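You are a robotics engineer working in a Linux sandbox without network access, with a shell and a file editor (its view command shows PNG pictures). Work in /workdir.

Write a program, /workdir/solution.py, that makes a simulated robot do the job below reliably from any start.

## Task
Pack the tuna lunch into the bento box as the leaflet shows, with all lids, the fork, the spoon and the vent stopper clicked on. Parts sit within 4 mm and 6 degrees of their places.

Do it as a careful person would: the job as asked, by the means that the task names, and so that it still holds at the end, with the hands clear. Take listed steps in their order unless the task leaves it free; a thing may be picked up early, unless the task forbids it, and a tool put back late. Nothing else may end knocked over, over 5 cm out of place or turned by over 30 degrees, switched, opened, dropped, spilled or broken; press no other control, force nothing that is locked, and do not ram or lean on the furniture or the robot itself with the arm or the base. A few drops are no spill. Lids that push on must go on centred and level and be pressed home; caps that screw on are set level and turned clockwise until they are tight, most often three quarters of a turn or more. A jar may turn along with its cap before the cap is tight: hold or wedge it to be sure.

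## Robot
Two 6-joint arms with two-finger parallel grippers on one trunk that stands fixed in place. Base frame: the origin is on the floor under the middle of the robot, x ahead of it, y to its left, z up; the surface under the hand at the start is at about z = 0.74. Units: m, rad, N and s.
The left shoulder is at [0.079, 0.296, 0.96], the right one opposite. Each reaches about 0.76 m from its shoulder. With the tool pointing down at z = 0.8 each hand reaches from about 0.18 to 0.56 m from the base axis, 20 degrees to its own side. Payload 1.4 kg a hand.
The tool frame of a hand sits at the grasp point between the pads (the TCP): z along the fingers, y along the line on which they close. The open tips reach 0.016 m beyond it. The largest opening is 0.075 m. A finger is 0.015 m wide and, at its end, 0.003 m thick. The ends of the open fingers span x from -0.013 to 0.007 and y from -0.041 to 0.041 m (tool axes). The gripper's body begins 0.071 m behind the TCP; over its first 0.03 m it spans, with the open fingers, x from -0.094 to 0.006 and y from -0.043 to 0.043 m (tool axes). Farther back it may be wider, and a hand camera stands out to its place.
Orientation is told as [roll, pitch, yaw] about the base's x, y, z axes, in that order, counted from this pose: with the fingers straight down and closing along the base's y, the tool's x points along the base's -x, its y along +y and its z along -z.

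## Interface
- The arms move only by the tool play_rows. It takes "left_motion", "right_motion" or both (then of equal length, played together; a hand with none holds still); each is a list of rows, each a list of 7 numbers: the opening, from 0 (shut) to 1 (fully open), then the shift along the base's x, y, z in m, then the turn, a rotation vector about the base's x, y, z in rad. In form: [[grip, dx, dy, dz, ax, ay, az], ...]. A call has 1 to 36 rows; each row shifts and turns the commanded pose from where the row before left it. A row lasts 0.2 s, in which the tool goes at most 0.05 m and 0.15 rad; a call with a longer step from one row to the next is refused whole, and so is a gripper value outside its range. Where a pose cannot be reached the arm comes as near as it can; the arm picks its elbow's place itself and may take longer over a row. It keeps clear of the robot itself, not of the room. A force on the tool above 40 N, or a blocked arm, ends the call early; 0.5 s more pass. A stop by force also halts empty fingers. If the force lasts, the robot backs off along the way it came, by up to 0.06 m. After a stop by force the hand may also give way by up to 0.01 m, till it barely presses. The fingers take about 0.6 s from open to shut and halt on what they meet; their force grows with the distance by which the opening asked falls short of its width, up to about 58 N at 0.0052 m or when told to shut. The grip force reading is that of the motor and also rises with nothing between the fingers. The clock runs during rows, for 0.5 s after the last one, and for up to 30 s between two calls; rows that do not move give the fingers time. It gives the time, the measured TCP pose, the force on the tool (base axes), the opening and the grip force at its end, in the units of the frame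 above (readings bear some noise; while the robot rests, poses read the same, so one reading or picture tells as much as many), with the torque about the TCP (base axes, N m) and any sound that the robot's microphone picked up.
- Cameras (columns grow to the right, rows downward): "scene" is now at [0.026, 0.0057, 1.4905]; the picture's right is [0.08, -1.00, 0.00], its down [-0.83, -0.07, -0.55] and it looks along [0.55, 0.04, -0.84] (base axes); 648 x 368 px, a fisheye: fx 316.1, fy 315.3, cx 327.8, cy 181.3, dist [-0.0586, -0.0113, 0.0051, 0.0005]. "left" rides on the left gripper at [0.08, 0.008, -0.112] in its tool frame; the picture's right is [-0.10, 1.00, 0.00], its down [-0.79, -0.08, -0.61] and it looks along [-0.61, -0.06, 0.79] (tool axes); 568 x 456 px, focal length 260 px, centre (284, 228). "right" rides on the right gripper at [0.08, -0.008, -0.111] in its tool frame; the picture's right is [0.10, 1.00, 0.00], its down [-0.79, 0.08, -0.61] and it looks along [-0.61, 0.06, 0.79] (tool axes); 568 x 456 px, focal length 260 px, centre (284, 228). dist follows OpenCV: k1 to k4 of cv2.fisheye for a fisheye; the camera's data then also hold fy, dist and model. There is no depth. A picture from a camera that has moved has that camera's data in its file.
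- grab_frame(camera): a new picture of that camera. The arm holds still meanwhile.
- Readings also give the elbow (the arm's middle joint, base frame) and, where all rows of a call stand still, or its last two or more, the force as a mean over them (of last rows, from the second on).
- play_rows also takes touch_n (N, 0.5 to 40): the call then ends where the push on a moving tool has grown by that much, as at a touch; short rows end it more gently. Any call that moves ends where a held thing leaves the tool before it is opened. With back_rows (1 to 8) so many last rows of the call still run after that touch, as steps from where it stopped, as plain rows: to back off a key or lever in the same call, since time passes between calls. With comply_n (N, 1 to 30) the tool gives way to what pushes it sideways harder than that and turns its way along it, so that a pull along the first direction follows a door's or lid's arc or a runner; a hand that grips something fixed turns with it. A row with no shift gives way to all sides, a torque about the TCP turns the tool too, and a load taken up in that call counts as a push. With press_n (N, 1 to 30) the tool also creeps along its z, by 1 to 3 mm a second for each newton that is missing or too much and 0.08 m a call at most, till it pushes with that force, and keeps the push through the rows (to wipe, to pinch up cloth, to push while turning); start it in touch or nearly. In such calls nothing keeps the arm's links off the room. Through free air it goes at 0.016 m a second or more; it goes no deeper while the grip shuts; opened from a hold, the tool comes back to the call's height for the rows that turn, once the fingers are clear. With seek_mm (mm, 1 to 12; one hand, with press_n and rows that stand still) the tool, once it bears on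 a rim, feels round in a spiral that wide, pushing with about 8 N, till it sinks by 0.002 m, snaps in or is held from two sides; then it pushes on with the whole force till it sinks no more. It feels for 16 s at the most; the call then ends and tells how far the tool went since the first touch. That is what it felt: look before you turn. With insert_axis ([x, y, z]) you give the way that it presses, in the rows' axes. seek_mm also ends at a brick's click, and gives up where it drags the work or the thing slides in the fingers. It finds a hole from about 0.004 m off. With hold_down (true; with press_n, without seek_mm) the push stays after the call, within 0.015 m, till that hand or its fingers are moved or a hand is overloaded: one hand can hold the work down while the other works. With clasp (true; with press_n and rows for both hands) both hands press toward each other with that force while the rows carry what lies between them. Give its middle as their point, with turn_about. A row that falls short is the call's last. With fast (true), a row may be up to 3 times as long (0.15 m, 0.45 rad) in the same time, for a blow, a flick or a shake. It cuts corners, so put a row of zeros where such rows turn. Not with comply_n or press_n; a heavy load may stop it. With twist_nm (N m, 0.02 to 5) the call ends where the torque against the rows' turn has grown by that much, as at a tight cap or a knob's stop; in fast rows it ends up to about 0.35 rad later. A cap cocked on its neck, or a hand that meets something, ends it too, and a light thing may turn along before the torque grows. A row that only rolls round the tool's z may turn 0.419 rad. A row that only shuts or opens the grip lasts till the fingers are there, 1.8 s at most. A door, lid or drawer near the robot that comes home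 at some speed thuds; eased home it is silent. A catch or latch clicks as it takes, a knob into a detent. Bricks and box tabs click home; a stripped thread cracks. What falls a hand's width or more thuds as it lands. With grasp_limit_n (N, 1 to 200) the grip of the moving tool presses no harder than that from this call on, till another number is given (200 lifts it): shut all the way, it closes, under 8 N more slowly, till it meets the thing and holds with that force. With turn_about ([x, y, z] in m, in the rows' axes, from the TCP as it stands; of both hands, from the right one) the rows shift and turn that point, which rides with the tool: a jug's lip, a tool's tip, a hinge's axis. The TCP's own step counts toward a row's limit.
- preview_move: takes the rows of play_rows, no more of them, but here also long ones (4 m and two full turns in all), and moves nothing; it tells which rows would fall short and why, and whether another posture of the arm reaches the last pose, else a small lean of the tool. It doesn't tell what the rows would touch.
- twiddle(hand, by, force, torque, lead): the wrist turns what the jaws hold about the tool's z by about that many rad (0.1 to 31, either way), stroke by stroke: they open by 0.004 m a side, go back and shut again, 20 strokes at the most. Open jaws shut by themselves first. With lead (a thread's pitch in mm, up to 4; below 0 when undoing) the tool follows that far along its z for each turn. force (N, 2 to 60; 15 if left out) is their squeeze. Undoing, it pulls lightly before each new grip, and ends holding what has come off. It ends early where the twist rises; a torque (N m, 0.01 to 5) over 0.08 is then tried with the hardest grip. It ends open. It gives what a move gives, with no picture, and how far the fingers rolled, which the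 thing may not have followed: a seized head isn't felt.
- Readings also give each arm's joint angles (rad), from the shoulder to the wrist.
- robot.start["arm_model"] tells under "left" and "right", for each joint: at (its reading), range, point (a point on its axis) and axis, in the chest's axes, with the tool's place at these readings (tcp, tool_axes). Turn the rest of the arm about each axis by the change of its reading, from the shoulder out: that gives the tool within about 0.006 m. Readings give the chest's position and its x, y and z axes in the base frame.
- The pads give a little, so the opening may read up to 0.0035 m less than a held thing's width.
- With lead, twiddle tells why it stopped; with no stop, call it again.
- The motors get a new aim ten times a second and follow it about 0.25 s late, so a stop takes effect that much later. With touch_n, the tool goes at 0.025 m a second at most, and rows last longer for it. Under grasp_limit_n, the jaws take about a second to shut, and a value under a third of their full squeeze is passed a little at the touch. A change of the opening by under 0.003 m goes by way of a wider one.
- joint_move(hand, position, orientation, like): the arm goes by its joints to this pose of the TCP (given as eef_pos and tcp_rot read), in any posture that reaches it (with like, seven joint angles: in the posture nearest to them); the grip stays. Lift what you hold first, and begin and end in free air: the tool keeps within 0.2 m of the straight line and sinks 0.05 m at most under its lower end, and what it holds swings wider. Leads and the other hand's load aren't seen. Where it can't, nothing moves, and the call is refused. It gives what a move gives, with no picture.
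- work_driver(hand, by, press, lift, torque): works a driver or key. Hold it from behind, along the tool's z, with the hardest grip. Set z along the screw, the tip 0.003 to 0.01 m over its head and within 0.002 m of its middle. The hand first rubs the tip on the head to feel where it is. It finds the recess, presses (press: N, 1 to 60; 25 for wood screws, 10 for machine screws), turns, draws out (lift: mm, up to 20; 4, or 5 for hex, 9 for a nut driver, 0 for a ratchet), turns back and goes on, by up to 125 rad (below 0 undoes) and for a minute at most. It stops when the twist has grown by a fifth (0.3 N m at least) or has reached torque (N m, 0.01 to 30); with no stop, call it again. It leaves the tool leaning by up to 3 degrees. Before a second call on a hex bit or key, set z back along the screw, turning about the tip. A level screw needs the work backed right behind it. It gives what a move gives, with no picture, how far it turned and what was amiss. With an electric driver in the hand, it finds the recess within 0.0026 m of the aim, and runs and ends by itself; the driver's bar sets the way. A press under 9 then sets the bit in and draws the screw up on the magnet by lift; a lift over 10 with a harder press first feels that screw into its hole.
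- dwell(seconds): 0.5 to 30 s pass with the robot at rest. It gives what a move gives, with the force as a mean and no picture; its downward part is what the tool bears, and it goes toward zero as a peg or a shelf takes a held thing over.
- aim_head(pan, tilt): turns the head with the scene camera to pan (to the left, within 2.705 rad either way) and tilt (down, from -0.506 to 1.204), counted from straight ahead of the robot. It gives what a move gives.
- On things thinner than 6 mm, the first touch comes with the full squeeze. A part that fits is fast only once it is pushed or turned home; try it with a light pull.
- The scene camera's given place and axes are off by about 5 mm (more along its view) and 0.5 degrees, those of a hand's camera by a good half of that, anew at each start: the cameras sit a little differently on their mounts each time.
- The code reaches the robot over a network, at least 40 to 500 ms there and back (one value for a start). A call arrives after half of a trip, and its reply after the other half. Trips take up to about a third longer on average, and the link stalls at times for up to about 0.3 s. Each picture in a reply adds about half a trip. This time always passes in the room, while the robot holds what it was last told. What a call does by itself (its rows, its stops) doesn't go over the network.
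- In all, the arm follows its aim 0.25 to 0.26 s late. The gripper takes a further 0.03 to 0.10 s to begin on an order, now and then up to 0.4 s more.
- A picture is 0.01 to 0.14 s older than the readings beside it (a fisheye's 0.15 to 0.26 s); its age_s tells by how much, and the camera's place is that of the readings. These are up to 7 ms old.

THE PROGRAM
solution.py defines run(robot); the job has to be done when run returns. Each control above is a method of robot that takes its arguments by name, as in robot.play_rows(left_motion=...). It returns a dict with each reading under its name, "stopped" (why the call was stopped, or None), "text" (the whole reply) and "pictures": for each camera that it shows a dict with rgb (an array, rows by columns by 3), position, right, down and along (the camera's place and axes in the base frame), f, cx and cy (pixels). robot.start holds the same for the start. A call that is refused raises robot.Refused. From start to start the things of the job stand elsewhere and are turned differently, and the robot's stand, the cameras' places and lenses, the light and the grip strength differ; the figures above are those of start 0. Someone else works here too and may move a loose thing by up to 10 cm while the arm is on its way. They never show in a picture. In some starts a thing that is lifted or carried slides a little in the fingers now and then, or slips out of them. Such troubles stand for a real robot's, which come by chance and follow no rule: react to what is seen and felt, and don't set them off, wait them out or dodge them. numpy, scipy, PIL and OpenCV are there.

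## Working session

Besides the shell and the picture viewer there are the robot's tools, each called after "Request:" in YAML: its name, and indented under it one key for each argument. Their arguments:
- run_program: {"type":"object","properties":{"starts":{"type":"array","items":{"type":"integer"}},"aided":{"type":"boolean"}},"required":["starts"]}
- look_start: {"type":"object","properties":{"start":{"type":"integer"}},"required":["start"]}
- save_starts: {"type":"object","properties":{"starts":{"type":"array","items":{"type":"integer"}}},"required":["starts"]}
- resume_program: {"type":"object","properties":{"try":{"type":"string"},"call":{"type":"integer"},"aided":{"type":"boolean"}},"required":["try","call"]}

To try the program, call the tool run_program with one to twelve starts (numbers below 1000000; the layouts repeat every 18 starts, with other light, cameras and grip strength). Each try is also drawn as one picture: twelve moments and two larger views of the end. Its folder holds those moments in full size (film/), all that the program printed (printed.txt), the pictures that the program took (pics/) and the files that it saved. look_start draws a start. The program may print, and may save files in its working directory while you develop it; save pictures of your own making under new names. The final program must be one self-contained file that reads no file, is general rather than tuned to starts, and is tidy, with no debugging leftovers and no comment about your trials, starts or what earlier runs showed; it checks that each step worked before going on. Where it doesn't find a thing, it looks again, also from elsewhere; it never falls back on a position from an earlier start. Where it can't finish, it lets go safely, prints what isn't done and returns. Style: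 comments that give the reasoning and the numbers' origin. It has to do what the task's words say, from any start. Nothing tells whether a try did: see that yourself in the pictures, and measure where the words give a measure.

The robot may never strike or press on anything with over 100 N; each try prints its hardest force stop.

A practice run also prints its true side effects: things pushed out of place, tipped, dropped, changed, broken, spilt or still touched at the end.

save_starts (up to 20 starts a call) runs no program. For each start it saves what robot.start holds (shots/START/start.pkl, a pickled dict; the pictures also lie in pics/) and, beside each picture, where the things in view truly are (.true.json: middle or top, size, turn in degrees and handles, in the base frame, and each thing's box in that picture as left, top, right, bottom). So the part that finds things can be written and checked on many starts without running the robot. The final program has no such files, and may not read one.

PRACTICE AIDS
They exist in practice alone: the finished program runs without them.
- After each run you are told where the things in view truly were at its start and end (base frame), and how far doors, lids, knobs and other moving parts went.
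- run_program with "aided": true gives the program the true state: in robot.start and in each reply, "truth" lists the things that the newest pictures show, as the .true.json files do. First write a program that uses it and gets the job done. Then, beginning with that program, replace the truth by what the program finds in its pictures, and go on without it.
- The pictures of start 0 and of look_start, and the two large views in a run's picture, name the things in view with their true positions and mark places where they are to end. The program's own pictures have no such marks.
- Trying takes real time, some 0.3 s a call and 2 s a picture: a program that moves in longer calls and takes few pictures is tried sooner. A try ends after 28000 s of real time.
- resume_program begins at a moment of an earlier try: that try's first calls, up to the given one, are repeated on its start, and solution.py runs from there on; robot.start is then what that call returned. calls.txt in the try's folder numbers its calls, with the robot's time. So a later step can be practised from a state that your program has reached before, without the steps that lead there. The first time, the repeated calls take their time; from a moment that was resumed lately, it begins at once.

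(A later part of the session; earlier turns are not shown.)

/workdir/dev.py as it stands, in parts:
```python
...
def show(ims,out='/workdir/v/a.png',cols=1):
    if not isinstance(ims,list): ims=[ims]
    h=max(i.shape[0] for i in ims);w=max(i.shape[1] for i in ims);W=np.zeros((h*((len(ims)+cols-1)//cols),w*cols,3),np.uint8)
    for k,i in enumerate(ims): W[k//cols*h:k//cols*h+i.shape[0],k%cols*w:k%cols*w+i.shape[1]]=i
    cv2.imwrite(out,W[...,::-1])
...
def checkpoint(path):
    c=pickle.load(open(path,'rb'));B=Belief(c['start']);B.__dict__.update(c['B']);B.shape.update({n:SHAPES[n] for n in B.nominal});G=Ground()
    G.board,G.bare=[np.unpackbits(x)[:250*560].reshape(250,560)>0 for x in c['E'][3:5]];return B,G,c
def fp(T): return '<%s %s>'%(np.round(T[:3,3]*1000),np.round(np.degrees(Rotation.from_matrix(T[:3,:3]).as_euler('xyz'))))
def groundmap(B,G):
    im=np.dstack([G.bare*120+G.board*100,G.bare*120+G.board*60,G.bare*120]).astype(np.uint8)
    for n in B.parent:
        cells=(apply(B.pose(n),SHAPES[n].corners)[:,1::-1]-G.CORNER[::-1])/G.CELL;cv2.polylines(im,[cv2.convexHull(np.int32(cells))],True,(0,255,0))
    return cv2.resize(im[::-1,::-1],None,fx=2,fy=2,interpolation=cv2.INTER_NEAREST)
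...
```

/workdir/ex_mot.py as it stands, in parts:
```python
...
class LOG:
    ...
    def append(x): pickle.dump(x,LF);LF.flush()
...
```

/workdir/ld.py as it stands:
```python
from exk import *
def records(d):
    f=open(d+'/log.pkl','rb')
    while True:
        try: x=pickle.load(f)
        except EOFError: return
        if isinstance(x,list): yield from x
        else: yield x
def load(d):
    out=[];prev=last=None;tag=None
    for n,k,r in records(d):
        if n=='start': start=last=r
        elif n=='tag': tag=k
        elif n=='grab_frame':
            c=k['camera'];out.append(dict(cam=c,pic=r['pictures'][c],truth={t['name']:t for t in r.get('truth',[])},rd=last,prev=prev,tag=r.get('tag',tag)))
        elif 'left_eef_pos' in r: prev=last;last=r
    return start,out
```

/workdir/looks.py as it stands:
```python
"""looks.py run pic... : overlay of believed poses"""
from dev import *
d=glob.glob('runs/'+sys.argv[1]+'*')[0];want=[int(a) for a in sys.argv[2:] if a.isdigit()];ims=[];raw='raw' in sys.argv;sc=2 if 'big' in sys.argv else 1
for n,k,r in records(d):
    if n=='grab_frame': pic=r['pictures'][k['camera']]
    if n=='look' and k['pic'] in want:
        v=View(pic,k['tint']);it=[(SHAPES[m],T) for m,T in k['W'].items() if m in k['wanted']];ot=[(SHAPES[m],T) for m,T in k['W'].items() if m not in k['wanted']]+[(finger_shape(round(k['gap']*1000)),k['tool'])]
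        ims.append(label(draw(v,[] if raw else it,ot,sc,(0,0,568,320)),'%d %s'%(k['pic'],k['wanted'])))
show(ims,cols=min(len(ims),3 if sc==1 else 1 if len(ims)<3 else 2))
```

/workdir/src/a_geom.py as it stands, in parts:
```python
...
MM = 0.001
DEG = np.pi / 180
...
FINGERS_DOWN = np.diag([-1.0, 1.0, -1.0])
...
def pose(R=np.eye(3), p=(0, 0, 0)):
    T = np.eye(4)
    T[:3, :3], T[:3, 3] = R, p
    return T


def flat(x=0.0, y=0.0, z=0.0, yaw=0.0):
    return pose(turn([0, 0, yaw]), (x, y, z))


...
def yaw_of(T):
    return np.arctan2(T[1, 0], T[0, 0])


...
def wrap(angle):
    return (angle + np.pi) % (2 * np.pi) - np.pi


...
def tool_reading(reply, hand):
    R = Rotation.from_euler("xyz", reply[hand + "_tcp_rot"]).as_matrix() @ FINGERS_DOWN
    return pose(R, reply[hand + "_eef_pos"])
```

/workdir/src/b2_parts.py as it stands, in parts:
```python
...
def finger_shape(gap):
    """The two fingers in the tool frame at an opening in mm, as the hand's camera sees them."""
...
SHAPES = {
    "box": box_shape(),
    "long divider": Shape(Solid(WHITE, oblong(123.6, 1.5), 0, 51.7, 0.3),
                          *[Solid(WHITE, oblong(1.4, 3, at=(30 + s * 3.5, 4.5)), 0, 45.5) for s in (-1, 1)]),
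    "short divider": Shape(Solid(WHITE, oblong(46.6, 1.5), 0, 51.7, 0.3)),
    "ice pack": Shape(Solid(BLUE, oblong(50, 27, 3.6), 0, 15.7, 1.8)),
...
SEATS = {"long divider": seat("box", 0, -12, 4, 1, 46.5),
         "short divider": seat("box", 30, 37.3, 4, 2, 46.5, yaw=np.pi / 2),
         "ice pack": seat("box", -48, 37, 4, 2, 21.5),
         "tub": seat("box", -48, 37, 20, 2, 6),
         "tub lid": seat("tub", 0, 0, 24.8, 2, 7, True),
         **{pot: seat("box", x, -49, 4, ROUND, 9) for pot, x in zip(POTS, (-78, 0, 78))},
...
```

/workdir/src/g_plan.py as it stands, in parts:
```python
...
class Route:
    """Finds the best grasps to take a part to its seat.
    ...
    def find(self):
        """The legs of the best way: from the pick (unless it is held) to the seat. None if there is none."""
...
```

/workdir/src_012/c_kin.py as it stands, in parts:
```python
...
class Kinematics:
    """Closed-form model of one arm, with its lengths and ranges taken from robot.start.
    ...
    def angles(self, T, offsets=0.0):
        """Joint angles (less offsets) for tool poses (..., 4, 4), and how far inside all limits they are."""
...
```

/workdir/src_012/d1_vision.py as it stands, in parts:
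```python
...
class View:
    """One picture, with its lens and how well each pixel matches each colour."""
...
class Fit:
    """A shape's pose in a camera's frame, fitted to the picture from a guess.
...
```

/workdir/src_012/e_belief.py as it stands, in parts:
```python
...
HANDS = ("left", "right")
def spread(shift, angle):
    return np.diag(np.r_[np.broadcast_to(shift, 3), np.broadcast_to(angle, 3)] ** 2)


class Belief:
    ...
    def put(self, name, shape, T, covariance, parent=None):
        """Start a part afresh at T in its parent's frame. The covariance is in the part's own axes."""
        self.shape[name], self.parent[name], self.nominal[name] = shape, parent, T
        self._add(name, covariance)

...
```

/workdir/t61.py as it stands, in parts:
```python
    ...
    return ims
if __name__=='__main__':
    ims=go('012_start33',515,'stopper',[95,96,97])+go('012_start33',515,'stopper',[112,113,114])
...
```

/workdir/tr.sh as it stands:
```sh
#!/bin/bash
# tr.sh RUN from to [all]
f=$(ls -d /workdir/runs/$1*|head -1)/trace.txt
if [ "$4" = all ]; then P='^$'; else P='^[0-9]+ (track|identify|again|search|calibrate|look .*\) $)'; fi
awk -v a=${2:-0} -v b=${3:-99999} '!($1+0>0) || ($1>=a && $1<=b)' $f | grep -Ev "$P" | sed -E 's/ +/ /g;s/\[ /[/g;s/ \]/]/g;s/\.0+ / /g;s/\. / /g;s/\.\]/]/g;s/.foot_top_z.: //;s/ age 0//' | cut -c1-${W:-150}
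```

```bash
cd /workdir; export OMP_NUM_THREADS=1 OPENBLAS_NUM_THREADS=1; ls runs | head -80 | tr '\n' ' '; du -sh runs; df -h /workdir | tail -1; cat > t71.py <<'E'
from dev import *
N='long divider'
for d in sorted(glob.glob('runs/01[23]*')):
    c=0;tr=None;out=[]
    for n,k,r in records(d):
        if n=='grab_frame': pic=r['pictures'][k['camera']]
        if n=='look':
            if N in k['wanted'] and N in k['seen'] and tr:
                W=k['W'][N];v=View(pic,k['tint']);oth=[(SHAPES[m],T) for m,T in k['W'].items() if m!=N]+[(finger_shape(round(k['gap']/MM)),k['tool'])]
                wrong=abs(wrap(yaw_of(k['camera']@W)-tr['yaw']*DEG))>1.5
                if wrong: W=W@flat(yaw=np.pi)
                F=[Fit(v,SHAPES[N],W@flat(yaw=y),spread(0.002,0.01),oth) for y in(0,np.pi)]
                R=[]
                for f in F:
                    m=SHAPES[N].edges[f.edges['index'],1]>0.002
                    R.append('%d/%d'%(f.w[m].sum(),f.edges['weight'][m].sum()))
                out.append('%s%.0f(%s %s)'%('W'*int(wrong),F[0].merit-F[1].merit,*R))
            continue
        if n=='move': continue
        for t in r.get('truth') or []:
            if t['name']==N: tr=t
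        if n=='play_rows' and k.get('grasp_limit_n') and r[('left' if 'left_motion' in k else 'right')+'_finger_gap']<0.004: break
    print(d[5:],' '.join(out))
E
python t71.py
```

```text
002_start3 003_start3 004_start13 004_start15 004_start3 005_start15 005_start3 006_start10 006_start4 006_start7 007_start9 008_start3 009_start11 009_start3 009_start4 009_start6 010_start6 011_start6 012_start18 012_start19 012_start21 012_start22 012_start25 012_start27 012_start31 012_start33 013_start23 013_start24 013_start26 013_start28 013_start29 013_start30 013_start32 013_start34 013_start35 013_start37 013_start38 013_start39 3.9G	runs
/dev/vda        252G  5.5G   76G   7% /
012_start18 9(9/23 1/14) 6(13/23 0/1) 8(15/28 0/3)
012_start19 11(15/30 0/11) 19(21/42 0/28) 33(42/74 2/27)
012_start21 30(41/74 0/16) 35(41/74 0/27)
012_start22 26(37/74 0/17) 14(30/74 0/11) 23(36/74 0/14) 11(16/34 0/11) 2(0/0 0/6) 2(0/0 0/6) 1(0/0 0/6) 1(0/0 0/6) 1(0/0 0/6) 1(0/0 0/6) 1(0/0 0/6) 1(0/0 0/6) 1(0/0 0/6) 1(0/0 0/6) 2(0/0 0/6) 1(0/0 0/6) 1(0/0 0/6) 2(0/0 0/6) 1(0/0 0/6) 1(0/0 0/6) 1(0/0 0/6) 1(0/0 0/6) 2(0/0 0/6) 2(0/0 0/6) 2(0/0 0/6) 2(0/0 0/6) 2(0/0 0/6) 2(0/0 0/6) 2(0/0 0/6) 2(0/0 0/6) 2(0/0 0/6) 2(0/0 0/6) 2(0/0 0/6) 2(0/0 0/6) 2(0/0 0/6) 1(0/0 0/6) 2(0/0 0/6) 2(0/0 0/6) 2(0/0 0/6) 2(0/0 0/6) 2(0/0 0/6) 2(0/0 0/6) 2(0/0 0/6) 2(0/0 0/6) 1(0/0 0/6) 2(0/0 0/6) 2(0/0 0/6) 2(0/0 0/6) 2(0/0 0/6)
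012_start25 27(28/42 1/29) 40(45/74 0/28)
012_start27 31(12/25 5/74) 28(25/42 0/28)
012_start31 23(36/74 1/25) 31(28/42 0/28)
012_start33 19(30/74 2/29) 10(17/32 0/6)
013_start23 18(8/20 9/62) 26(6/13 0/76) 23(26/42 0/23)
013_start24 13(16/30 0/16) 18(6/13 1/55) 25(33/74 0/29)
013_start26 20(14/29 0/30) 25(4/13 1/76) 27(40/74 2/20)
013_start28 34(47/74 0/10) 18(7/13 3/52) 35(40/74 0/30)
013_start29 24(4/13 0/74) 24(4/13 0/76) 16(26/74 0/30)
013_start30 16(14/28 0/14) 24(4/11 1/74) 39(45/74 0/30)
013_start32 W5(5/28 0/14) W26(6/11 1/74) W40(47/74 0/29) W-1(3/30 1/15) W4(0/13 1/34) W30(35/74 0/26) -32(11/30 0/11) 0(1/15 0/15) 12(21/42 0/8)
013_start34 22(6/10 8/75) 18(6/11 1/76) 30(27/42 0/30) 26(8/12 6/75) 16(6/13 0/42) 46(48/74 1/26)
013_start35 13(11/30 0/16) 21(1/11 2/76) 23(32/74 0/29) 18(17/30 0/11) 14(5/13 1/42) 28(37/74 1/23)
013_start37 12(13/30 0/11) 18(1/13 0/68) 44(50/74 0/28)
013_start38 39(46/74 0/29) 24(4/9 2/76) 29(26/42 0/28)
013_start39 25(38/74 0/15) 14(4/13 1/49) 24(34/74 0/29)
```

```bash
cd /workdir; cat ed1.py | head -30; cat t53.py t34.py; ./tr.sh 013_start30 210 235; ./tr.sh 013_start35 162 180;  ./tr.sh 013_start35 374 391
```

```text
import re
def sub(f,a,b,n=1):
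    p='/workdir/src/'+f;s=open(p).read()
    assert s.count(a)>=1,(f,a)
    assert n==0 or s.count(a)==n,(f,a,s.count(a))
    open(p,'w').write(s.replace(a,b))
def between(f,a,b,new):
    p='/workdir/src/'+f;s=open(p).read();i=s.index(a);j=s.index(b,i) if b else len(s)
    open(p,'w').write(s[:i]+new+s[j:])
from dev import *
import sys
B,G,c=checkpoint(sys.argv[1]);name=sys.argv[2]
print(fp(B.pose(name)),fp(B.pose(SEATS[name].base)))
R=Route(B,G,name);log=collections.Counter();cc=R._collision_cost
def f(hand,g,T,kind):
    r=cc(hand,g,T,kind);log[hand,int(kind),bool(np.isfinite(r[0]))]+=1;return r
R._collision_cost=f;t=time.time();L=R.find();print(R.cost,time.time()-t,dict(log))
for l in L or []: print(l.hand,l.kind,fp(l.pose),fp(l.pose@l.grasp@pose(FINGERS_DOWN)))
show(groundmap(B,G))
from dev import *
import json
ST={0:(.54,.62),1:(.31,.29),4:(.585,.435),5:(.55,.43),12:(.64,.62),13:(.55,.39),16:(.52,.30),17:(.25,.40)}
for st in map(int,sys.argv[1:]):
    s=pickle.load(open(f'shots/{st}/start.pkl','rb'));B=Belief(s);T={}
    for c in('scene','left','right'): T.update(truths(json.load(open(f'shots/{st}/pics/000_{c}.true.json'))['things']))
    for n,t in T.items():
        P=tpose(t)
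        if t['tilt']>45: P=flat(*t['centre'][:2],.74,1)@stance(n,np.pi/2)
        B.put(n,SHAPES[n],P,spread(.001,.01))
    if st in ST: B.put('stopper',SHAPES['stopper'],flat(*ST[st],.74)@stance('stopper',np.pi*(st==5)),spread(.001,.01))
    G=Ground();G.bare[:]=(G.points[...,0]>max(.19,T['long divider']['centre'][0]-.2))&(G.points[...,0]<.58)&(G.points[...,1]<T['long divider']['centre'][1]-.08);line=[];t0=time.time()
    for n in SEATS:
        if n in B.parent:
            R=Route(B,G,n);L=R.find();sn=n[:3]+('L' if n.endswith(' lid') else '')
            if L is None: line.append(sn+' NONE')
            elif R.cost>1.0: line.append('%s %.1f '%(sn,R.cost)+'>'.join('%s%.0f'%(l.hand[0].upper() if l.kind!=HAND_OVER else l.hand[0],np.arccos(-l.grasp[2,2])/DEG*-np.sign(l.grasp[2,0])) for l in L[::2]))
        B.put(n,SHAPES[n],SEATS[n].pose,spread(.001,.01),SEATS[n].base)
    print(st,'%.0fs'%(time.time()-t0),' | '.join(line))
210 seated tub lid True True True [0.1 0.1 -0 -0 -0 0]
210 truth tub lid [-47.7 38.2 50] yaw -179 {'tilt': 0, [0.785, 0.795]} box (0.332 0.220 0.771) 89.000
210 ===== mayonnaise pot sim 431 real 481 cpu 39
212 look left pic 54 (mayonnaise pot) MISSING
214 look left pic 55 (mayonnaise pot) MISSING
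216 route mayonnaise pot inf None
220 route mayonnaise pot inf None
220 TROUBLE mayonnaise pot no way was found to take it to its place
224 look left pic 60 (mayonnaise pot) MISSING
226 look left pic 61 (mayonnaise pot) MISSING
228 route mayonnaise pot inf None
232 route mayonnaise pot inf None
232 TROUBLE mayonnaise pot no way was found to take it to its place
 File "solution.py", line 2366, in run
 try: job.run()
 ~~~~~~~^^
 File "solution.py", line 2300, in run
 if not self.pack(name):
 ~~~~~~~~~^^^^^^
 File "solution.py", line 2283, in pack
 self.step(name)
 ~~~~~~~~~^^^^^^
 File "solution.py", line 2252, in step
 return self.press(name) if self.in_seat(name) and name not in self.pressed else self.fetch(name)
 ~~~~~~~~~~^^^^^^
 File "solution.py", line 1928, in fetch
 legs = self.route(name)
 File "solution.py", line 1913, in route
 legs = route.find()
 File "solution.py", line 1137, in find
 goal = self.belief.pose(self.seat.base) @ self.seat.pose
 ~~~~~~~~~~~~~~~~^^^^^^^^^^^^^^^^
 File "solution.py", line 923, in pose
 return self.pose(self.parent[name]) @ self.nominal[name] @ twist(self._get(name), self.shape[name].middle)
 ~~~~~~~~~~~^^^^^^
KeyError: 'mayonnaise pot'

162 seated tub False True True [0.6 0.8 0.9 -0.3 -0.5 0.2]
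162 truth tub [-47.7 37.2 36] yaw 0 {'tilt': 0, [0.76, 0.792]} box (0.427 0.151 0.771) -91.000
162 ===== tub lid sim 312 real 381 cpu 40
165 route tub lid inf None
169 route tub lid inf None
169 TROUBLE tub lid no way was found to take it to its place
173 route tub lid inf None
177 route tub lid inf None
177 TROUBLE tub lid no way was found to take it to its place
374 seated celery pot lid True True True [-0.1 0 -0 0 0 -0]
374 truth celery pot lid [0.9 -49 42] yaw -154 {'tilt': 0, [0.777, 0.787]} box (0.427 0.151 0.771) -91.000
374 ===== onion pot lid sim 772 real 1001 cpu 162
377 route onion pot lid 0.294 ((left 0 10 [244 -17 759] 64 0) (left 1 10 [374 72 794] 50 0))
385 at grasp [-0.1 1.9 -0.4 0.3 0.2 0.1]
386 gap onion pot lid 0.045 <[-3 -0.6 18.1] [170 2.8 104.8]>
386 route onion pot lid 0.139 ((left 1 10 [372 73 794] 50 0))
389 watcher None
390 aimed [5.4 1.2 56.3 -0.7 -10.5 -0.2]
390 TROUBLE onion pot lid it has slid in the fingers
390 route onion pot lid inf None
390 TROUBLE onion pot lid no way was found to go on
390 route onion pot lid inf None
390 TROUBLE onion pot lid no way was found to go on
390 route onion pot lid inf None
390 TROUBLE onion pot lid no way was found to go on
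390 route onion pot lid inf None
390 TROUBLE onion pot lid no way was found to go on
390 route onion pot lid inf None
390 TROUBLE onion pot lid no way was found to go on
390 FAILED onion pot lid
390 END sim 816 real 1072 cpu 177 MB 186
```

```bash
cd /workdir; export OMP_NUM_THREADS=1 OPENBLAS_NUM_THREADS=1; ls runs/013_start30/ck* runs/013_start35/ck* | tr '\n' ' '; ./tr.sh 013_start30 210 220 all | grep identify; grep -h "truth mayonnaise pot " runs/013_start30/trace.txt | head -2; python looks.py 013_start30 54 55 56 57 58 59
```

```text
runs/013_start30/ck_102.pkl runs/013_start30/ck_129.pkl runs/013_start30/ck_153.pkl runs/013_start30/ck_17.pkl runs/013_start30/ck_210.pkl runs/013_start30/ck_280.pkl runs/013_start30/ck_318.pkl runs/013_start30/ck_343.pkl runs/013_start30/ck_57.pkl runs/013_start35/ck_111.pkl runs/013_start35/ck_134.pkl runs/013_start35/ck_162.pkl runs/013_start35/ck_17.pkl runs/013_start35/ck_209.pkl runs/013_start35/ck_235.pkl runs/013_start35/ck_259.pkl runs/013_start35/ck_291.pkl runs/013_start35/ck_346.pkl runs/013_start35/ck_374.pkl runs/013_start35/ck_67.pkl 210 identify mayonnaise pot (( lid 5 0.350 9.300) ( pot 9 0.360 7.100))
212 identify mayonnaise pot (( pot 161 0.480 9.300) ( pot 19 0.380 7.300) ( lid 0 0.060 6.000) ( pot 89 0.140 2.000) ( pot 91 0.160 2.000))
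214 identify mayonnaise pot (( pot 19 0.570 39.800) ( pot 161 0.620 36.300) ( lid 5 0.280 16.100) ( pot 89 0.260 2.000))
214 identify onion pot lid (( lid 1 0.720 38.200) ( pot 0 0.140 2.000))
216 identify mayonnaise pot (( pot 161 0.520 46.100) ( pot 19 0.390 44.800) ( lid 9 0.440 22.800) ( pot 89 0.220 2.000))
```

View /workdir/v/a.png

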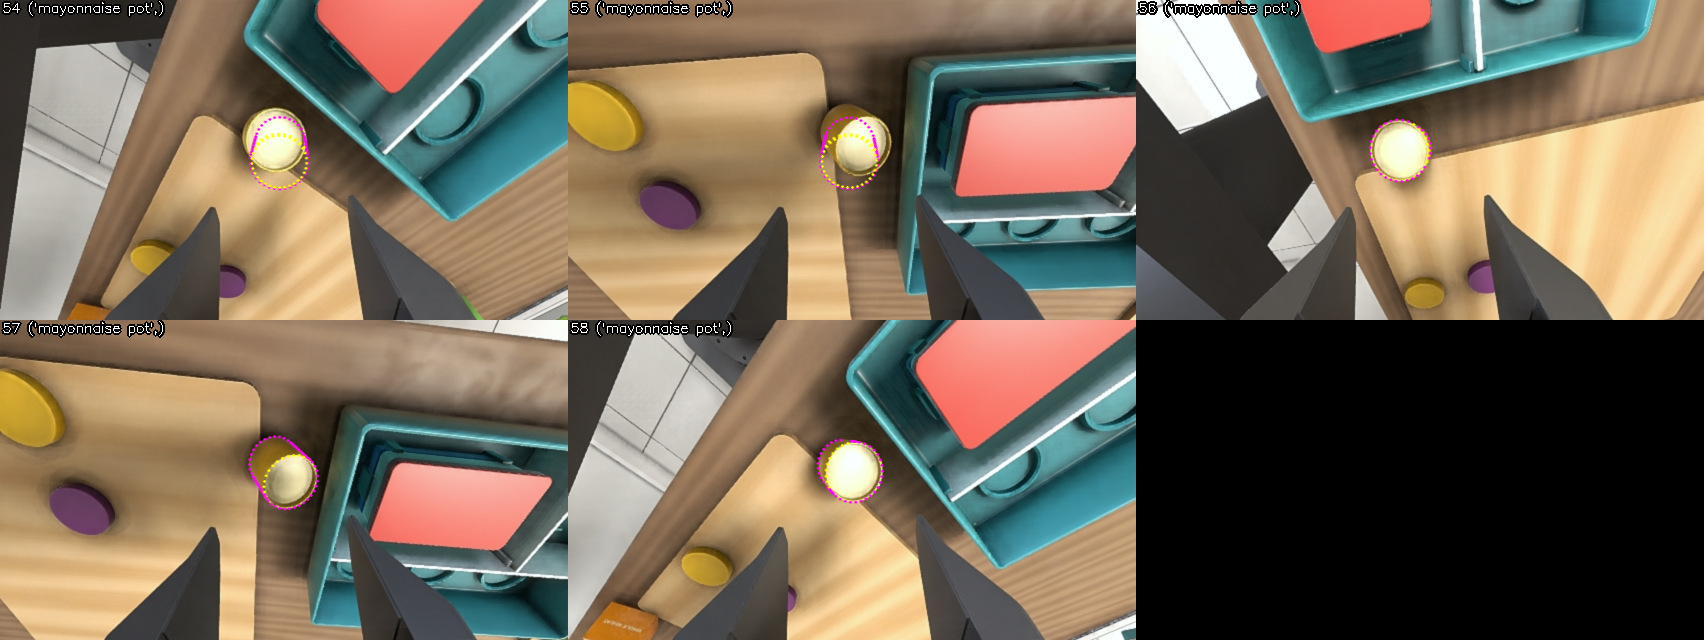

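```bash
cd /workdir; export OMP_NUM_THREADS=1 OPENBLAS_NUM_THREADS=1; ./tr.sh 013_start35 162 170 all | grep identify;  python looks.py 013_start35 $(grep -E "^16[3-9] look" runs/013_start35/trace.txt | awk '{print $5}' | head -3); cat > t72.py <<'E'
from dev import *
def at(d,call):
    W=None
    for n,k,r in records(d):
        if n=='look' and k['call']<=call: W={m:k['camera']@T for m,T in k['W'].items()}
    return W
if __name__=='__main__':
    d,call,name=sys.argv[1],int(sys.argv[2]),sys.argv[3]
    ck=max((int(f.split('_')[-1][:-4]),f) for f in glob.glob(d+'/ck_*') if int(f.split('_')[-1][:-4])<=call)[1]
    B,G,c=checkpoint(ck);W=at(d,call)
    for m,T in W.items():
        B.put(m,SHAPES[m],T,spread(.001,.01))
    print(fp(B.pose(name)),fp(B.pose(SEATS[name].base)))
    R=Route(B,G,name);log=collections.Counter();cc=R._collision_cost
    def f(hand,g,T,kind):
        r=cc(hand,g,T,kind);log[hand,int(kind),bool(np.isfinite(r[0]))]+=1;return r
    R._collision_cost=f;t=time.time();L=R.find();print(R.cost,time.time()-t,dict(log))
    for l in L or []: print(l.hand,l.kind,fp(l.pose),fp(l.pose@l.grasp@pose(FINGERS_DOWN)))
    show(groundmap(B,G),'v/b.png')
E
python t72.py runs/013_start35 169 "tub lid"; python t72.py runs/013_start37 505 "tub lid";  python t72.py runs/013_start37 849 "spoon"; python t72.py runs/013_start28 385 "celery pot lid"
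```

```text
165 identify tub lid (( lid 0 0.790 62.200))
165 identify celery pot (( pot 1 0.520 20.400))
165 identify mayonnaise pot (( pot 1 0.520 28.900))
167 identify crackers ((kers 1 0.580 47.400))
<[ 339. -344.  740.] [-0.  0.  2.]> <[463. 196. 761.] [ 0.  0. 89.]>
2.6375358 0.8557860851287842 {('right', 1, True): 4, ('right', 0, True): 9, ('right', 0, False): 22, ('right', 2, True): 17, ('left', 1, True): 9, ('left', 2, True): 7, ('right', 2, False): 10, ('left', 2, False): 3}
right 0 <[ 339. -344.  740.] [-0.  0.  2.]> <[ 342. -344.  757.] [ -0. -50.   2.]>
right 1 <[463. 196. 786.] [ 0.  0. 89.]> <[463. 199. 802.] [  1. -50.  88.]>
<[600. 226. 788.] [-9.  0. 87.]> <[603. 226. 761.] [ -0.  -0. -93.]>
inf 0.05996227264404297 {}
<[541. 408. 758.] [ 0. -0.  9.]> <[564. 179. 794.] [  0.  -0. -94.]>
inf 0.2397022247314453 {}
<[283.  54. 768.] [ 160.   71. -129.]> <[281.  19. 745.] [   1.   -0. -120.]>
inf 0.5672662258148193 {('left', 1, False): 6, ('left', 0, False): 6}
```

View /workdir/v/a.png

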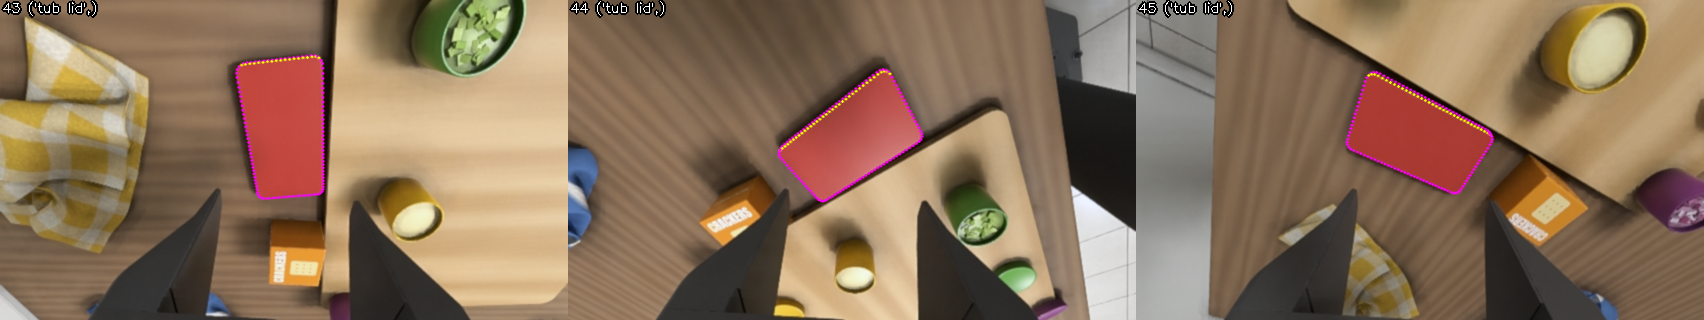

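```bash
cd /workdir; export OMP_NUM_THREADS=1 OPENBLAS_NUM_THREADS=1; python - <<'E'
import json,glob
for st in (17,):
    for c in('scene','right'):
        for t in json.load(open(f'shots/{st}/pics/000_{c}.true.json'))['things']:
            if t['name'] in('salad tub lid','cracker pack') or 'board' in t['name']: print(st,c,t['name'],t['centre'],t['yaw'],t['size'])
E
grep "truth tub lid" runs/013_start35/trace.txt | head -1; W=170 ./tr.sh 013_start37 59 100
```

```text
17 scene cracker pack [0.458, -0.336, 0.762] 173.0 [0.05, 0.05, 0.044]
17 scene salad tub lid [0.348, -0.34, 0.745] -178.0 [0.105, 0.059, 0.01]
17 right cracker pack [0.458, -0.336, 0.762] 173.0 [0.05, 0.05, 0.044]
17 right salad tub lid [0.348, -0.34, 0.745] -178.0 [0.105, 0.059, 0.01]
59 seated long divider False True True [-0.5 -0.8 -1.6 -0.2 -0 -0.1]
59 truth long divider [-0.7 -9.2 30] yaw 0 {'tilt': 0, [0.744, 0.796]} box (0.505 0.184 0.771) -98.000
59 ===== short divider sim 124 real 171 cpu 19
63 route short divider 1.372 ((left 0 45 [577 580 794] 35 0) (left 1 45 [506 160 787] 8 0.000))
65 route short divider 0.674 ((left 0 30 [561 580 795] 35 0) (left 1 30 [508 159 788] 8 0.000))
66 reply left stopped in row 3 (left hand): the force on the tool passed its limit at 40 N (the readings are from after the stop); the commanded pose is now the mea
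67 TROUBLE short divider the arm stopped on its way: stopped in row 3 (left hand): the force on the tool passed its limit at 40 N (the readings are from after the stop); 
68 reply left stopped in row 2 (left hand): the force on the tool passed its limit at 40 N (the readings are from after the stop); the commanded pose is now the mea
69 TROUBLE short divider the arm stopped on its way: stopped in row 2 (left hand): the force on the tool passed its limit at 40 N (the readings are from after the stop); 
70 reply left stopped in row 2 (left hand): the force on the tool passed its limit at 40 N (the readings are from after the stop); the commanded pose is now the mea
71 TROUBLE short divider the arm stopped on its way: stopped in row 2 (left hand): the force on the tool passed its limit at 40 N (the readings are from after the stop); 
73 look left pic 18 (short divider) MISSING
73 route short divider 0.674 ((left 0 30 [561 580 795] 35 0) (left 1 30 [508 159 788] 8 0.000))
75 route short divider 0.279 ((left 0 30 [544 597 794] 35 0) (left 1 30 [528 157 788] 8 0.000))
77 look left pic 20 (short divider) MISSING
77 TROUBLE short divider it has gone from its place
83 route short divider 1.603 ((left 0 60 [578 580 801] 35 0) (left 1 60 [504 160 795] 8 0.000))
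90 at grasp [-0.6 -0.5 -6.8 -0.3 0.4 -0.2]
91 gap short divider 0.002 <[22.4 -1.3 48.8] [180 -59.8 179.6]>
91 route short divider 0.513 ((left 1 60 [504 160 788] 8 0.012))
93 watcher <[548 43.1 933.6] [-178.4 60.1 -85]>
95 aimed [-0.9 0.1 75 -0.1 1.2 -0.5]
98 aimed [3.1 1.1 72.5 0.4 1.2 0.7]
```

```bash
cd /workdir; export OMP_NUM_THREADS=1 OPENBLAS_NUM_THREADS=1; cat > t73.py <<'E'
from dev import *
d=glob.glob('runs/'+sys.argv[1])[0];a,b=int(sys.argv[2]),int(sys.argv[3]);c=0
for n,k,r in records(d):
    if n=='start': K={h:Kinematics(r,h) for h in HANDS}
    if n in('move','look','start'): continue
    c+=1
    if a<=c<=b and n in('play_rows','joint_move'):
        h='left' if 'left_motion' in k or k.get('hand')=='left' else 'right';T=tool_reading(r,h);q,room=K[h].angles(T)
        print(c,n[:4],h[0],len(k.get(h+'_motion',[])),fp(T@pose(FINGERS_DOWN)),'q',np.int32(np.degrees(q)),'room %.2f'%room,'F',np.int32(r[h+'_contact_force']),(r['stopped'] or '')[:22])
E
python t73.py 013_start37 61 90; python t73.py 013_start29 100 106
```

```text
62 play l 11 <[577. 571. 864.] [ -4. -34.  72.]> q [ 24  60  29  63  21 -41] room 0.38 F [-1 -1  0] 
64 play l 9 <[582. 572. 835.] [-10. -46. 105.]> q [ 19  71  16  73  43 -73] room 0.12 F [-6 -1 -2] 
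66 play l 9 <[570. 566. 830.] [ -5. -45. 101.]> q [ 19  72  15  76  43 -73] room 0.11 F [11  3  0] stopped in row 3 (left
67 join l 0 <[576. 568. 844.] [ -8. -46. 103.]> q [ 19  71  13  77  43 -73] room 0.09 F [-10  -2   0] 
68 play l 9 <[563. 565. 830.] [ -3. -45.  99.]> q [ 19  72  15  78  43 -73] room 0.11 F [14  3 -1] stopped in row 2 (left
69 join l 0 <[565. 566. 833.] [ -3. -45. 100.]> q [ 19  72  15  79  43 -73] room 0.10 F [-11  -3  -1] 
70 play l 10 <[553. 562. 824.] [  1. -45.  97.]> q [ 19  72  16  81  43 -73] room 0.12 F [ 6  1 -1] stopped in row 2 (left
71 join l 0 <[560. 564. 841.] [ -2. -45.  99.]> q [ 19  71  14  81  43 -73] room 0.09 F [-12  -3   0] 
72 play l 9 <[564. 571. 864.] [ -4. -34.  73.]> q [ 24  56  36  59  21 -41] room 0.59 F [15  6  0] 
74 play l 8 <[571. 577. 848.] [-10. -32. 101.]> q [ 24  67  19  74  27 -68] room 0.17 F [-9 -3 -3] 
76 play l 6 <[555. 594. 841.] [-10. -32. 103.]> q [ 26  65  23  72  27 -68] room 0.26 F [17  7  1] 
78 play l 20 <[120. 594. 988.] [ 1. -6. 76.]> q [77  9 77 86  1  1] room 0.27 F [1 3 0] 
80 play l 20 <[573. 581. 864.] [  1. -36.  28.]> q [28 52 45 46  0  0] room 0.88 F [-1  0  0] 
82 play l 11 <[576. 569. 862.] [ -4. -34.  72.]> q [ 24  60  30  62  21 -41] room 0.41 F [-2  0  0] 
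84 play l 12 <[584. 572. 833.] [-15. -61. 111.]> q [ 15  71  24  64  59 -75] room 0.27 F [5 0 0] 
86 play l 4 <[594. 573. 844.] [-19. -61. 114.]> q [ 15  73  17  66  60 -75] room 0.14 F [-10  -1   0] 
87 play l 4 <[595. 572. 835.] [-19. -61. 114.]> q [ 15  73  19  64  60 -75] room 0.17 F [-16  -1   1] 
88 play l 2 <[594. 571. 836.] [-18. -61. 114.]> q [ 14  73  19  65  60 -75] room 0.17 F [-14  -2   0] 
89 play l 4 <[594. 572. 823.] [-17. -61. 113.]> q [ 15  75  19  63  60 -75] room 0.18 F [-2  0  0] 
90 play l 3 <[595. 572. 807.] [-17. -61. 112.]> q [ 15  76  20  61  60 -74] room 0.19 F [12  2  0] 
101 play l 11 <[545. -13. 810.] [   7.  -39. -111.]> q [-26  75  11  79 -37  77] room 0.06 F [0 0 0] 
103 play l 34 <[528.  -7. 792.] [   1.  -39. -107.]> q [-26  77  11  82 -38  77] room 0.06 F [ 7 -3 -2] stopped in row 2 (left
104 join l 0 <[536. -10. 804.] [   5.  -39. -110.]> q [-26  74  14  79 -38  77] room 0.09 F [-12   5   1] 
105 play l 34 <[120. 593. 976.] [ 2. -5. 77.]> q [77 11 79 85  1  0] room 0.29 F [1 1 0] 
106 play r 25 <[550. -20. 808.] [ -0. -31.  71.]> q [ 26  60  40  55  21 -39] room 0.71 F [0 0 0] 
```

```bash
cd /workdir; export OMP_NUM_THREADS=1 OPENBLAS_NUM_THREADS=1; W=110 ./tr.sh 013_start37 98 261 | grep -v "reply left stopped" | head -70; python t73.py 013_start37 99 125
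```

```text
98 aimed [3.1 1.1 72.5 0.4 1.2 0.7]
102 creep [-0.6 -1 60.7 0.1 0.1 0.5]
103 probe 58.042 [-0.9 -0.8 53.5 -0.2 0.2 0.9] [2 0.2 -0.1]
104 watched [-5.7 -7.7 53.7 -0.2 1.2 0]
109 creep [-0.8 0.1 48.8 0.1 0.3 0.7]
111 probe 46.500 [6.1 -2.1 47.5 -0.5 -1.7 0.7] [-2.7 0.7 4.1]
114 aimed [-1.3 2.3 61.6 0.1 -0.9 1.4]
118 creep [-0.5 -1.6 59.5 0.2 0.3 0.4]
119 probe 58.042 [-0.4 -0.2 52.8 0.3 0.4 0.8] [0.4 -1.1 -0.2]
120 watched [0 0.1 53.7 0.6 1.2 0.9]
124 creep [-0.3 -0.4 49 0 0.2 0.8]
126 probe 46.500 [5.9 -1.7 47.5 -0.4 -1.8 0.9] [-0.7 0.5 4.6]
129 aimed [-0.6 1.1 61.3 0 1.4 -0.4]
132 creep [0.5 -0.7 60.9 0 -0.1 -0.5]
133 probe 58.042 [-0.1 -0.9 54.1 0 0 -0.2] [0.2 -0.4 1.3]
134 watched [-0.3 -0.7 55 0.1 0.2 -0.2]
138 creep [0.3 -0.5 49.7 -0.1 -0.1 -0.2]
140 probe 46.500 [6.5 -2 48.5 -0.6 -2.1 -0.2] [-2.6 1.5 3.4]
143 aimed [-1.8 2.9 60.8 -0.2 0.3 1.4]
146 creep [0.2 0.8 61.3 0.1 -0.1 1.2]
147 probe 58.042 [-1 1 52.4 0.1 0.1 1.3] [0.1 0.1 -0.1]
148 watched [-1 1.1 52.8 0.2 0.1 1.3]
151 creep [0.5 0.1 49.1 0.1 -0 1.1]
154 probe 46.500 [6.5 -2 45.2 -0.6 -2.1 1] [-1.6 0.5 3.5]
155 watched [0.7 -1.3 46.6 -0.6 -1.8 0.8]
158 aimed [-0.7 1.1 75.1 -0.1 0.1 1.1]
161 aimed [0.6 -0.4 74.7 -0.1 0 0.3]
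164 creep [0.2 -1.8 61.5 -0.1 -0.1 -0]
165 probe 58.042 [-0.2 0.1 52.4 0.2 0.1 0.4] [-0.9 -0.1 0.3]
166 watched [-0.1 0.1 52.9 0.2 -0.1 0.4]
168 creep [0.8 -1.4 49.4 -0 -0.1 0.1]
170 probe 46.500 [2.5 -2.1 40.2 -0.2 -0.6 0] [0.2 -0.5 -0.1]
171 watched [-0.1 -2.3 40.8 -0.2 -0.6 -0.3]
172 down 28.750 [0.6 -1.7 28.8 -0 0.2 -0.2] [-3.1 2.2 3]
173 down 16.775 [1.3 -1.7 18.6 -0.2 -0.1 -0.2] [-2.3 0.7 -2.4]
174 down 10.625 [1 -2.4 11.9 -0.1 -0.3 -0.2] [0.2 0.7 1.7]
179 look left pic 47 (short divider) MISSING
184 seated short divider False True False [-3.8 0.7 0.6 -0 -0 -0.5]
184 truth short divider [29.9 38.5 30] yaw -90 {'tilt': 0, [0.744, 0.796]} box (0.520 0.179 0.771) -98.000
186 route short divider 0.119 ((left 0 15 [544 155 789] 35 0) (left 1 15 [548 154 789] 8 0.000))
192 at grasp [-0.2 0.5 1.1 -0.1 -0.1 -0]
193 gap short divider 0.002 <[8.8 -0.3 45.2] [-179.9 -15.1 179.9]>
193 route short divider 0.001 ((left 1 15 [548 155 790] 8 0.000))
195 watcher <[479.8 44.3 934.7] [-179.2 60.6 -127.1]>
197 aimed [4.2 -0.4 81.1 -0.3 -0.3 0.1]
200 aimed [-0.7 0.9 70.8 0.3 0.2 0.5]
206 creep [-1.6 -0.6 59.3 0 0.5 0.5]
209 probe 57.980 [5.5 -1.8 56 -0.3 -1.3 0.6] [6.7 -2.6 5.1]
210 watched [5.5 -1.8 57.3 -0.3 -1.1 0.6]
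213 aimed [-0.4 0.7 71.3 -0.1 0.2 0.9]
216 creep [-0 -0.8 61.7 0 -0.1 0.8]
218 probe 57.980 [0 -1.3 51.3 0 -0.1 0.7] [0.3 -0.7 0.7]
219 watched [0 -1.3 52 0 0.1 0.7]
220 creep [-0.8 -0.9 49.4 0.1 0.2 0.7]
221 probe 46.500 [0.4 -0.9 46.4 0.1 0.1 0.8] [5 -1.8 4.6]
224 aimed [-2.1 0.2 56.6 0.2 1 0.1]
225 creep [0.9 -0.6 63.7 0 -0.4 -0.1]
227 probe 57.980 [-0.3 -0.3 50.7 0.1 -0.2 -0.4] [-5 2 0]
228 watched [-0 -0.3 51.2 0.1 -0.3 -0.4]
229 creep [0.1 -0.4 51.5 0 -0.3 -0.4]
231 probe 46.500 [0.4 -1.4 45.9 -0.3 -0.1 -0.1] [2.1 -1 5.6]
234 aimed [3.6 -0.9 65.4 -0.3 -0.3 1.2]
239 creep [1.6 0.1 64.5 -0.2 -0.5 1.3]
241 probe 57.980 [0.9 0.4 51 -0.2 -0.2 1.4] [-400 -600 1000]
242 watched [0.9 0.4 51.3 -0.2 -0.2 1.4]
245 creep [-0.7 0.4 48.5 0.1 0.2 1.3]
247 probe 46.500 [1 -0.5 42.6 0 -0.4 1] [2 -0.9 1.2]
248 watched [0.9 -0.5 42.7 0 -0.4 1]
250 down 30.656 [0.4 -0.9 30.4 0 -0.3 0.9] [-300 100 1000]
252 down 18.436 [0.8 -0.1 18.7 0 -0.2 1.3] [0.1 0.2 -0.3]
99 play l 3 <[498. 146. 875.] [ -4. -67.  -4.]> q [-23  19 121 -27  14  -8] room 0.69 F [0 0 1] 
100 play l 2 <[497. 146. 870.] [ -4. -66.  -4.]> q [-23  20 122 -28  14  -8] room 0.68 F [0 1 0] 
101 play l 2 <[497. 146. 866.] [ -4. -66.  -4.]> q [-23  21 122 -28  14  -8] room 0.68 F [0 0 1] 
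102 play l 2 <[498. 147. 866.] [ -4. -66.  -4.]> q [-23  20 122 -28  14  -8] room 0.68 F [0 0 0] 
103 play l 3 <[497. 147. 859.] [ -4. -66.  -3.]> q [-23  22 122 -30  14  -8] room 0.68 F [2 0 0] 
105 play l 3 <[501. 152. 859.] [ -5. -67.  -1.]> q [-23  23 122 -32  15  -8] room 0.67 F [0 0 0] 
106 play l 2 <[504. 154. 855.] [ -4. -68.  -3.]> q [-22  24 122 -34  14  -7] room 0.67 F [-1  0  1] 
107 play l 2 <[502. 154. 854.] [ -4. -67.  -2.]> q [-22  24 122 -33  14  -8] room 0.67 F [0 0 0] 
108 play l 2 <[502. 154. 854.] [ -4. -67.  -3.]> q [-22  24 122 -33  14  -8] room 0.67 F [0 0 0] 
109 play l 2 <[503. 154. 854.] [ -4. -67.  -3.]> q [-22  24 122 -33  14  -8] room 0.67 F [ 1  0 -1] 
110 play l 4 <[504. 153. 852.] [ -5. -68.  -2.]> q [-22  25 122 -35  14  -8] room 0.67 F [-1  0  2] 
111 play l 2 <[507. 152. 852.] [ -6. -69.  -1.]> q [-22  26 122 -37  14  -8] room 0.64 F [-2  0  4] 
112 play l 4 <[504. 153. 868.] [ -5. -68.  -1.]> q [-22  21 122 -30  15  -8] room 0.68 F [ 0  0 -2] 
115 play l 2 <[507. 150. 870.] [ -5. -67.  -1.]> q [-22  21 120 -28  14  -8] room 0.71 F [0 0 0] 
116 play l 2 <[506. 148. 868.] [ -5. -67.  -2.]> q [-22  21 120 -28  14  -8] room 0.71 F [0 0 1] 
117 play l 2 <[507. 148. 869.] [ -5. -67.  -2.]> q [-23  22 120 -29  14  -8] room 0.71 F [0 0 1] 
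118 play l 2 <[506. 150. 866.] [ -4. -66.  -3.]> q [-22  22 120 -28  14  -8] room 0.71 F [0 0 0] 
119 play l 3 <[507. 151. 860.] [ -4. -66.  -3.]> q [-22  23 120 -29  14  -8] room 0.71 F [ 0 -1  0] 
121 play l 2 <[506. 152. 859.] [ -5. -68.  -1.]> q [-22  23 122 -33  14  -8] room 0.68 F [1 0 1] 
122 play l 2 <[505. 151. 855.] [ -6. -67.  -1.]> q [-22  24 122 -33  14  -8] room 0.68 F [0 0 0] 
123 play l 2 <[505. 150. 855.] [ -6. -67.  -1.]> q [-22  24 122 -33  14  -8] room 0.68 F [0 0 0] 
124 play l 2 <[505. 150. 855.] [ -6. -67.  -1.]> q [-22  24 122 -33  14  -8] room 0.68 F [-2  2  1] 
125 play l 3 <[507. 150. 853.] [ -6. -68.  -1.]> q [-22  25 122 -36  14  -8] room 0.67 F [-1  0  3] 
```

```bash
cd /workdir; export OMP_NUM_THREADS=1 OPENBLAS_NUM_THREADS=1; W=120 ./tr.sh 013_start37 303 503 | grep -v "reply left stopped" | head -90
```

```text
303 seated ice pack False True True [0.2 0.2 2.2 -0.5 -0.6 -0.3]
303 truth ice pack [-47.7 37.7 12] yaw -180 {'tilt': 0, [0.744, 0.76]} box (0.522 0.181 0.771) -98.000
303 ===== tub sim 476 real 580 cpu 56
306 route tub 1.945 ((right 0 30 [461 -341 778] 72 0) (right 2 30 [322 212 769] 72 0) (left 2 0 [325 217 768] 72 0) (lef
312 at grasp [0.2 0.8 -0.5 -0 0.2 -0]
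313 gap tub 0.056 <[8.7 -0.7 27.4] [179.9 29.8 -0]>
313 route tub 1.728 ((right 2 30 [322 212 768] 72 0) (left 2 0 [325 217 768] 72 0) (left 1 0 [560 235 788] 59 0))
314 reply right stopped in row 10 (right hand): the held thing left the tool; the commanded pose is now the measured one
315 TROUBLE tub it slipped out of the fingers
315 fell from <[493.4 -268.9 835] [0.5 -0.4 175.7]>
317 truth tub [539.3 7.1 16] yaw -92 {'tilt': 0, [0.74, 0.772]} box (0.522 0.181 0.771) -98.000
317 ===== fallen tub sim 504 real 602 cpu 58
319 route tub 1.977 ((right 0 30 [457 -345 773] 72 0) (right 2 30 [322 212 769] 72 0) (left 2 0 [325 217 768] 72 0) (lef
325 at grasp [0.8 1.2 -0.5 0.1 0.1 -0.2]
326 gap tub 0.055 <[9.4 -1.4 27.1] [-180 29.9 -0.2]>
326 route tub 1.728 ((right 2 30 [322 212 768] 72 0) (left 2 0 [325 217 768] 72 0) (left 1 0 [560 235 788] 59 0))
334 route tub 0.011 ((left 0 0 [329 225 772] 72 0) (left 1 0 [560 235 788] 59 0))
344 at grasp [-0.3 -0.3 1.1 -0.1 0.1 0.1]
345 gap tub 0.054 <[-0.4 -0.2 29.1] [-180 -0.1 0.1]>
345 route tub 0.010 ((left 1 0 [560 234 789] 59 0))
346 watcher None
347 aimed [4.1 -8.4 52.1 -2.1 -0.5 -0.1]
349 aimed [1.3 3.6 25.4 0.7 0.3 -0.1]
353 creep [0.2 0.4 9.6 -0 0.1 0]
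354 probe 6 [0.1 -0.6 0.6 -0.1 0.1 0] [3.3 -0.6 0.3]
358 seated tub False True True [0 -0.3 1 -0 0.4 0.2]
358 truth tub [-48.6 36.6 36] yaw 1 {'tilt': 0, [0.76, 0.792]} box (0.522 0.181 0.771) -98.000
358 ===== tub lid sim 579 real 680 cpu 63
358 route tub lid 3.479 ((right 0 30 [594 -283 769] 75 0) (right 2 30 [493 -231 769] 75 0) (left 2 50 [491 -228 766] 75 
368 at grasp [0.6 0.7 1 -0 -0.1 -0]
369 gap tub lid 0.058 <[4.3 -0.9 20.1] [-179.9 30.1 -0.1]>
369 route tub lid 3.110 ((right 2 30 [461 -236 769] 75 0) (left 2 50 [458 -234 766] 75 0) (left 1 50 [561 244 802] 64 0)
377 route tub lid 0.904 ((left 0 50 [458 -234 766] 75 0) (left 1 50 [561 244 802] 64 0))
385 at grasp [-0 -3.1 0.1 -0.7 -0.6 -0.2]
386 gap tub lid 0.058 <[7.9 2.8 16.3] [179.5 50.8 -0.3]>
386 route tub lid 0.349 ((left 1 51 [561 242 802] 64 0))
389 watcher None
390 aimed [-9.4 61.8 49.5 15 1.5 0.3]
392 aimed [-1.7 3.3 8.2 0.4 0.3 -0]
396 creep [-0.6 2.7 8.8 0.8 0.2 -0.2]
400 probe 7 [1.7 -2.9 6.4 -0.3 -0.4 -0.1] [-10.1 -2.5 4.6]
402 aimed [-7.6 20.5 17.1 1.2 0.5 -1.1]
406 creep [1.2 -0.9 11.3 -0.1 -0.3 0]
407 probe 7 [1.6 -0.5 10.5 0 -0.3 0.5] [3.3 1.5 5]
409 aimed [6.1 -16.5 20.6 1 0.8 1.2]
418 creep [-8.8 55.6 16.5 14.3 1.7 -0.3]
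420 probe 7 [-6.9 48.4 7.6 12.5 0.3 -0.2] [-6.4 -2.5 0.1]
422 aimed [-13.6 47 12.3 11.1 1.1 -0.4]
426 creep [-1.1 6 6.6 1.7 0.2 -0]
431 probe 7 [1.5 0.3 4.9 0.9 -0.9 -0.4] [6.5 0.8 4.8]
435 down -1 [1.7 -1.8 4.6 0.3 -1.1 -0.3] [6.8 1.8 6.4]
437 look left pic 95 (tub) MISSING
440 watcher None
441 aimed [-1.2 3.5 36.6 2.6 0.8 0.3]
444 aimed [1.6 28.4 10.2 6.8 -1.2 -0.3]
448 creep [0.2 17.8 11.9 4.4 0.1 0.2]
450 probe 7 [0.6 14.2 7.2 3.2 -0.2 0.3] [-9 -1.2 4.1]
453 aimed [-3.4 34.9 19.7 8.4 0 0.4]
463 creep [-3.7 28.6 13.2 7 0.7 -0]
466 probe 7 [-1.6 20 8.6 4.8 -0.3 0.2] [6.6 0.8 3.1]
468 aimed [-9.5 20.1 22.5 6.8 0.9 1.4]
478 creep [0.2 27 7.3 9.8 -1.6 -0.7]
480 probe 7 [-0.4 23.8 4 8.7 -2.6 -0.2] [-5 0.9 -0.7]
484 down -1 [-1.1 17.2 3.2 6.3 -1.2 0.3] [7.7 1.8 3.1]
486 pushed 6 0 [23.5 -0.5 1.1 -4.6 -9 -0.4] [-10.5 -0.5 -1.1]
489 aimed [3.4 20.9 0.6 8.9 -2.8 0.1]
490 pushed 6 0 [15.6 -0.3 -2.8 -2.2 -8.5 -0] [2.5 0.1 5.6]
491 pushed 10 0 [12.2 0.4 -4.8 -1.7 -7.9 -0.4] [9.9 1.7 11.4]
497 look left pic 102 (tub lid) MISSING
499 look left pic 103 (tub lid) MISSING
500 reply left left hand out of reach, approached as far as the arm can: row 2 (row 2: the arm can't take that pose from
501 TROUBLE tub lid the arm stopped on its way: stopped in row 3 (left hand): the force on the tool passed its limit at 
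501 route tub lid inf None
503 look left pic 104 (tub lid) MISSING
```

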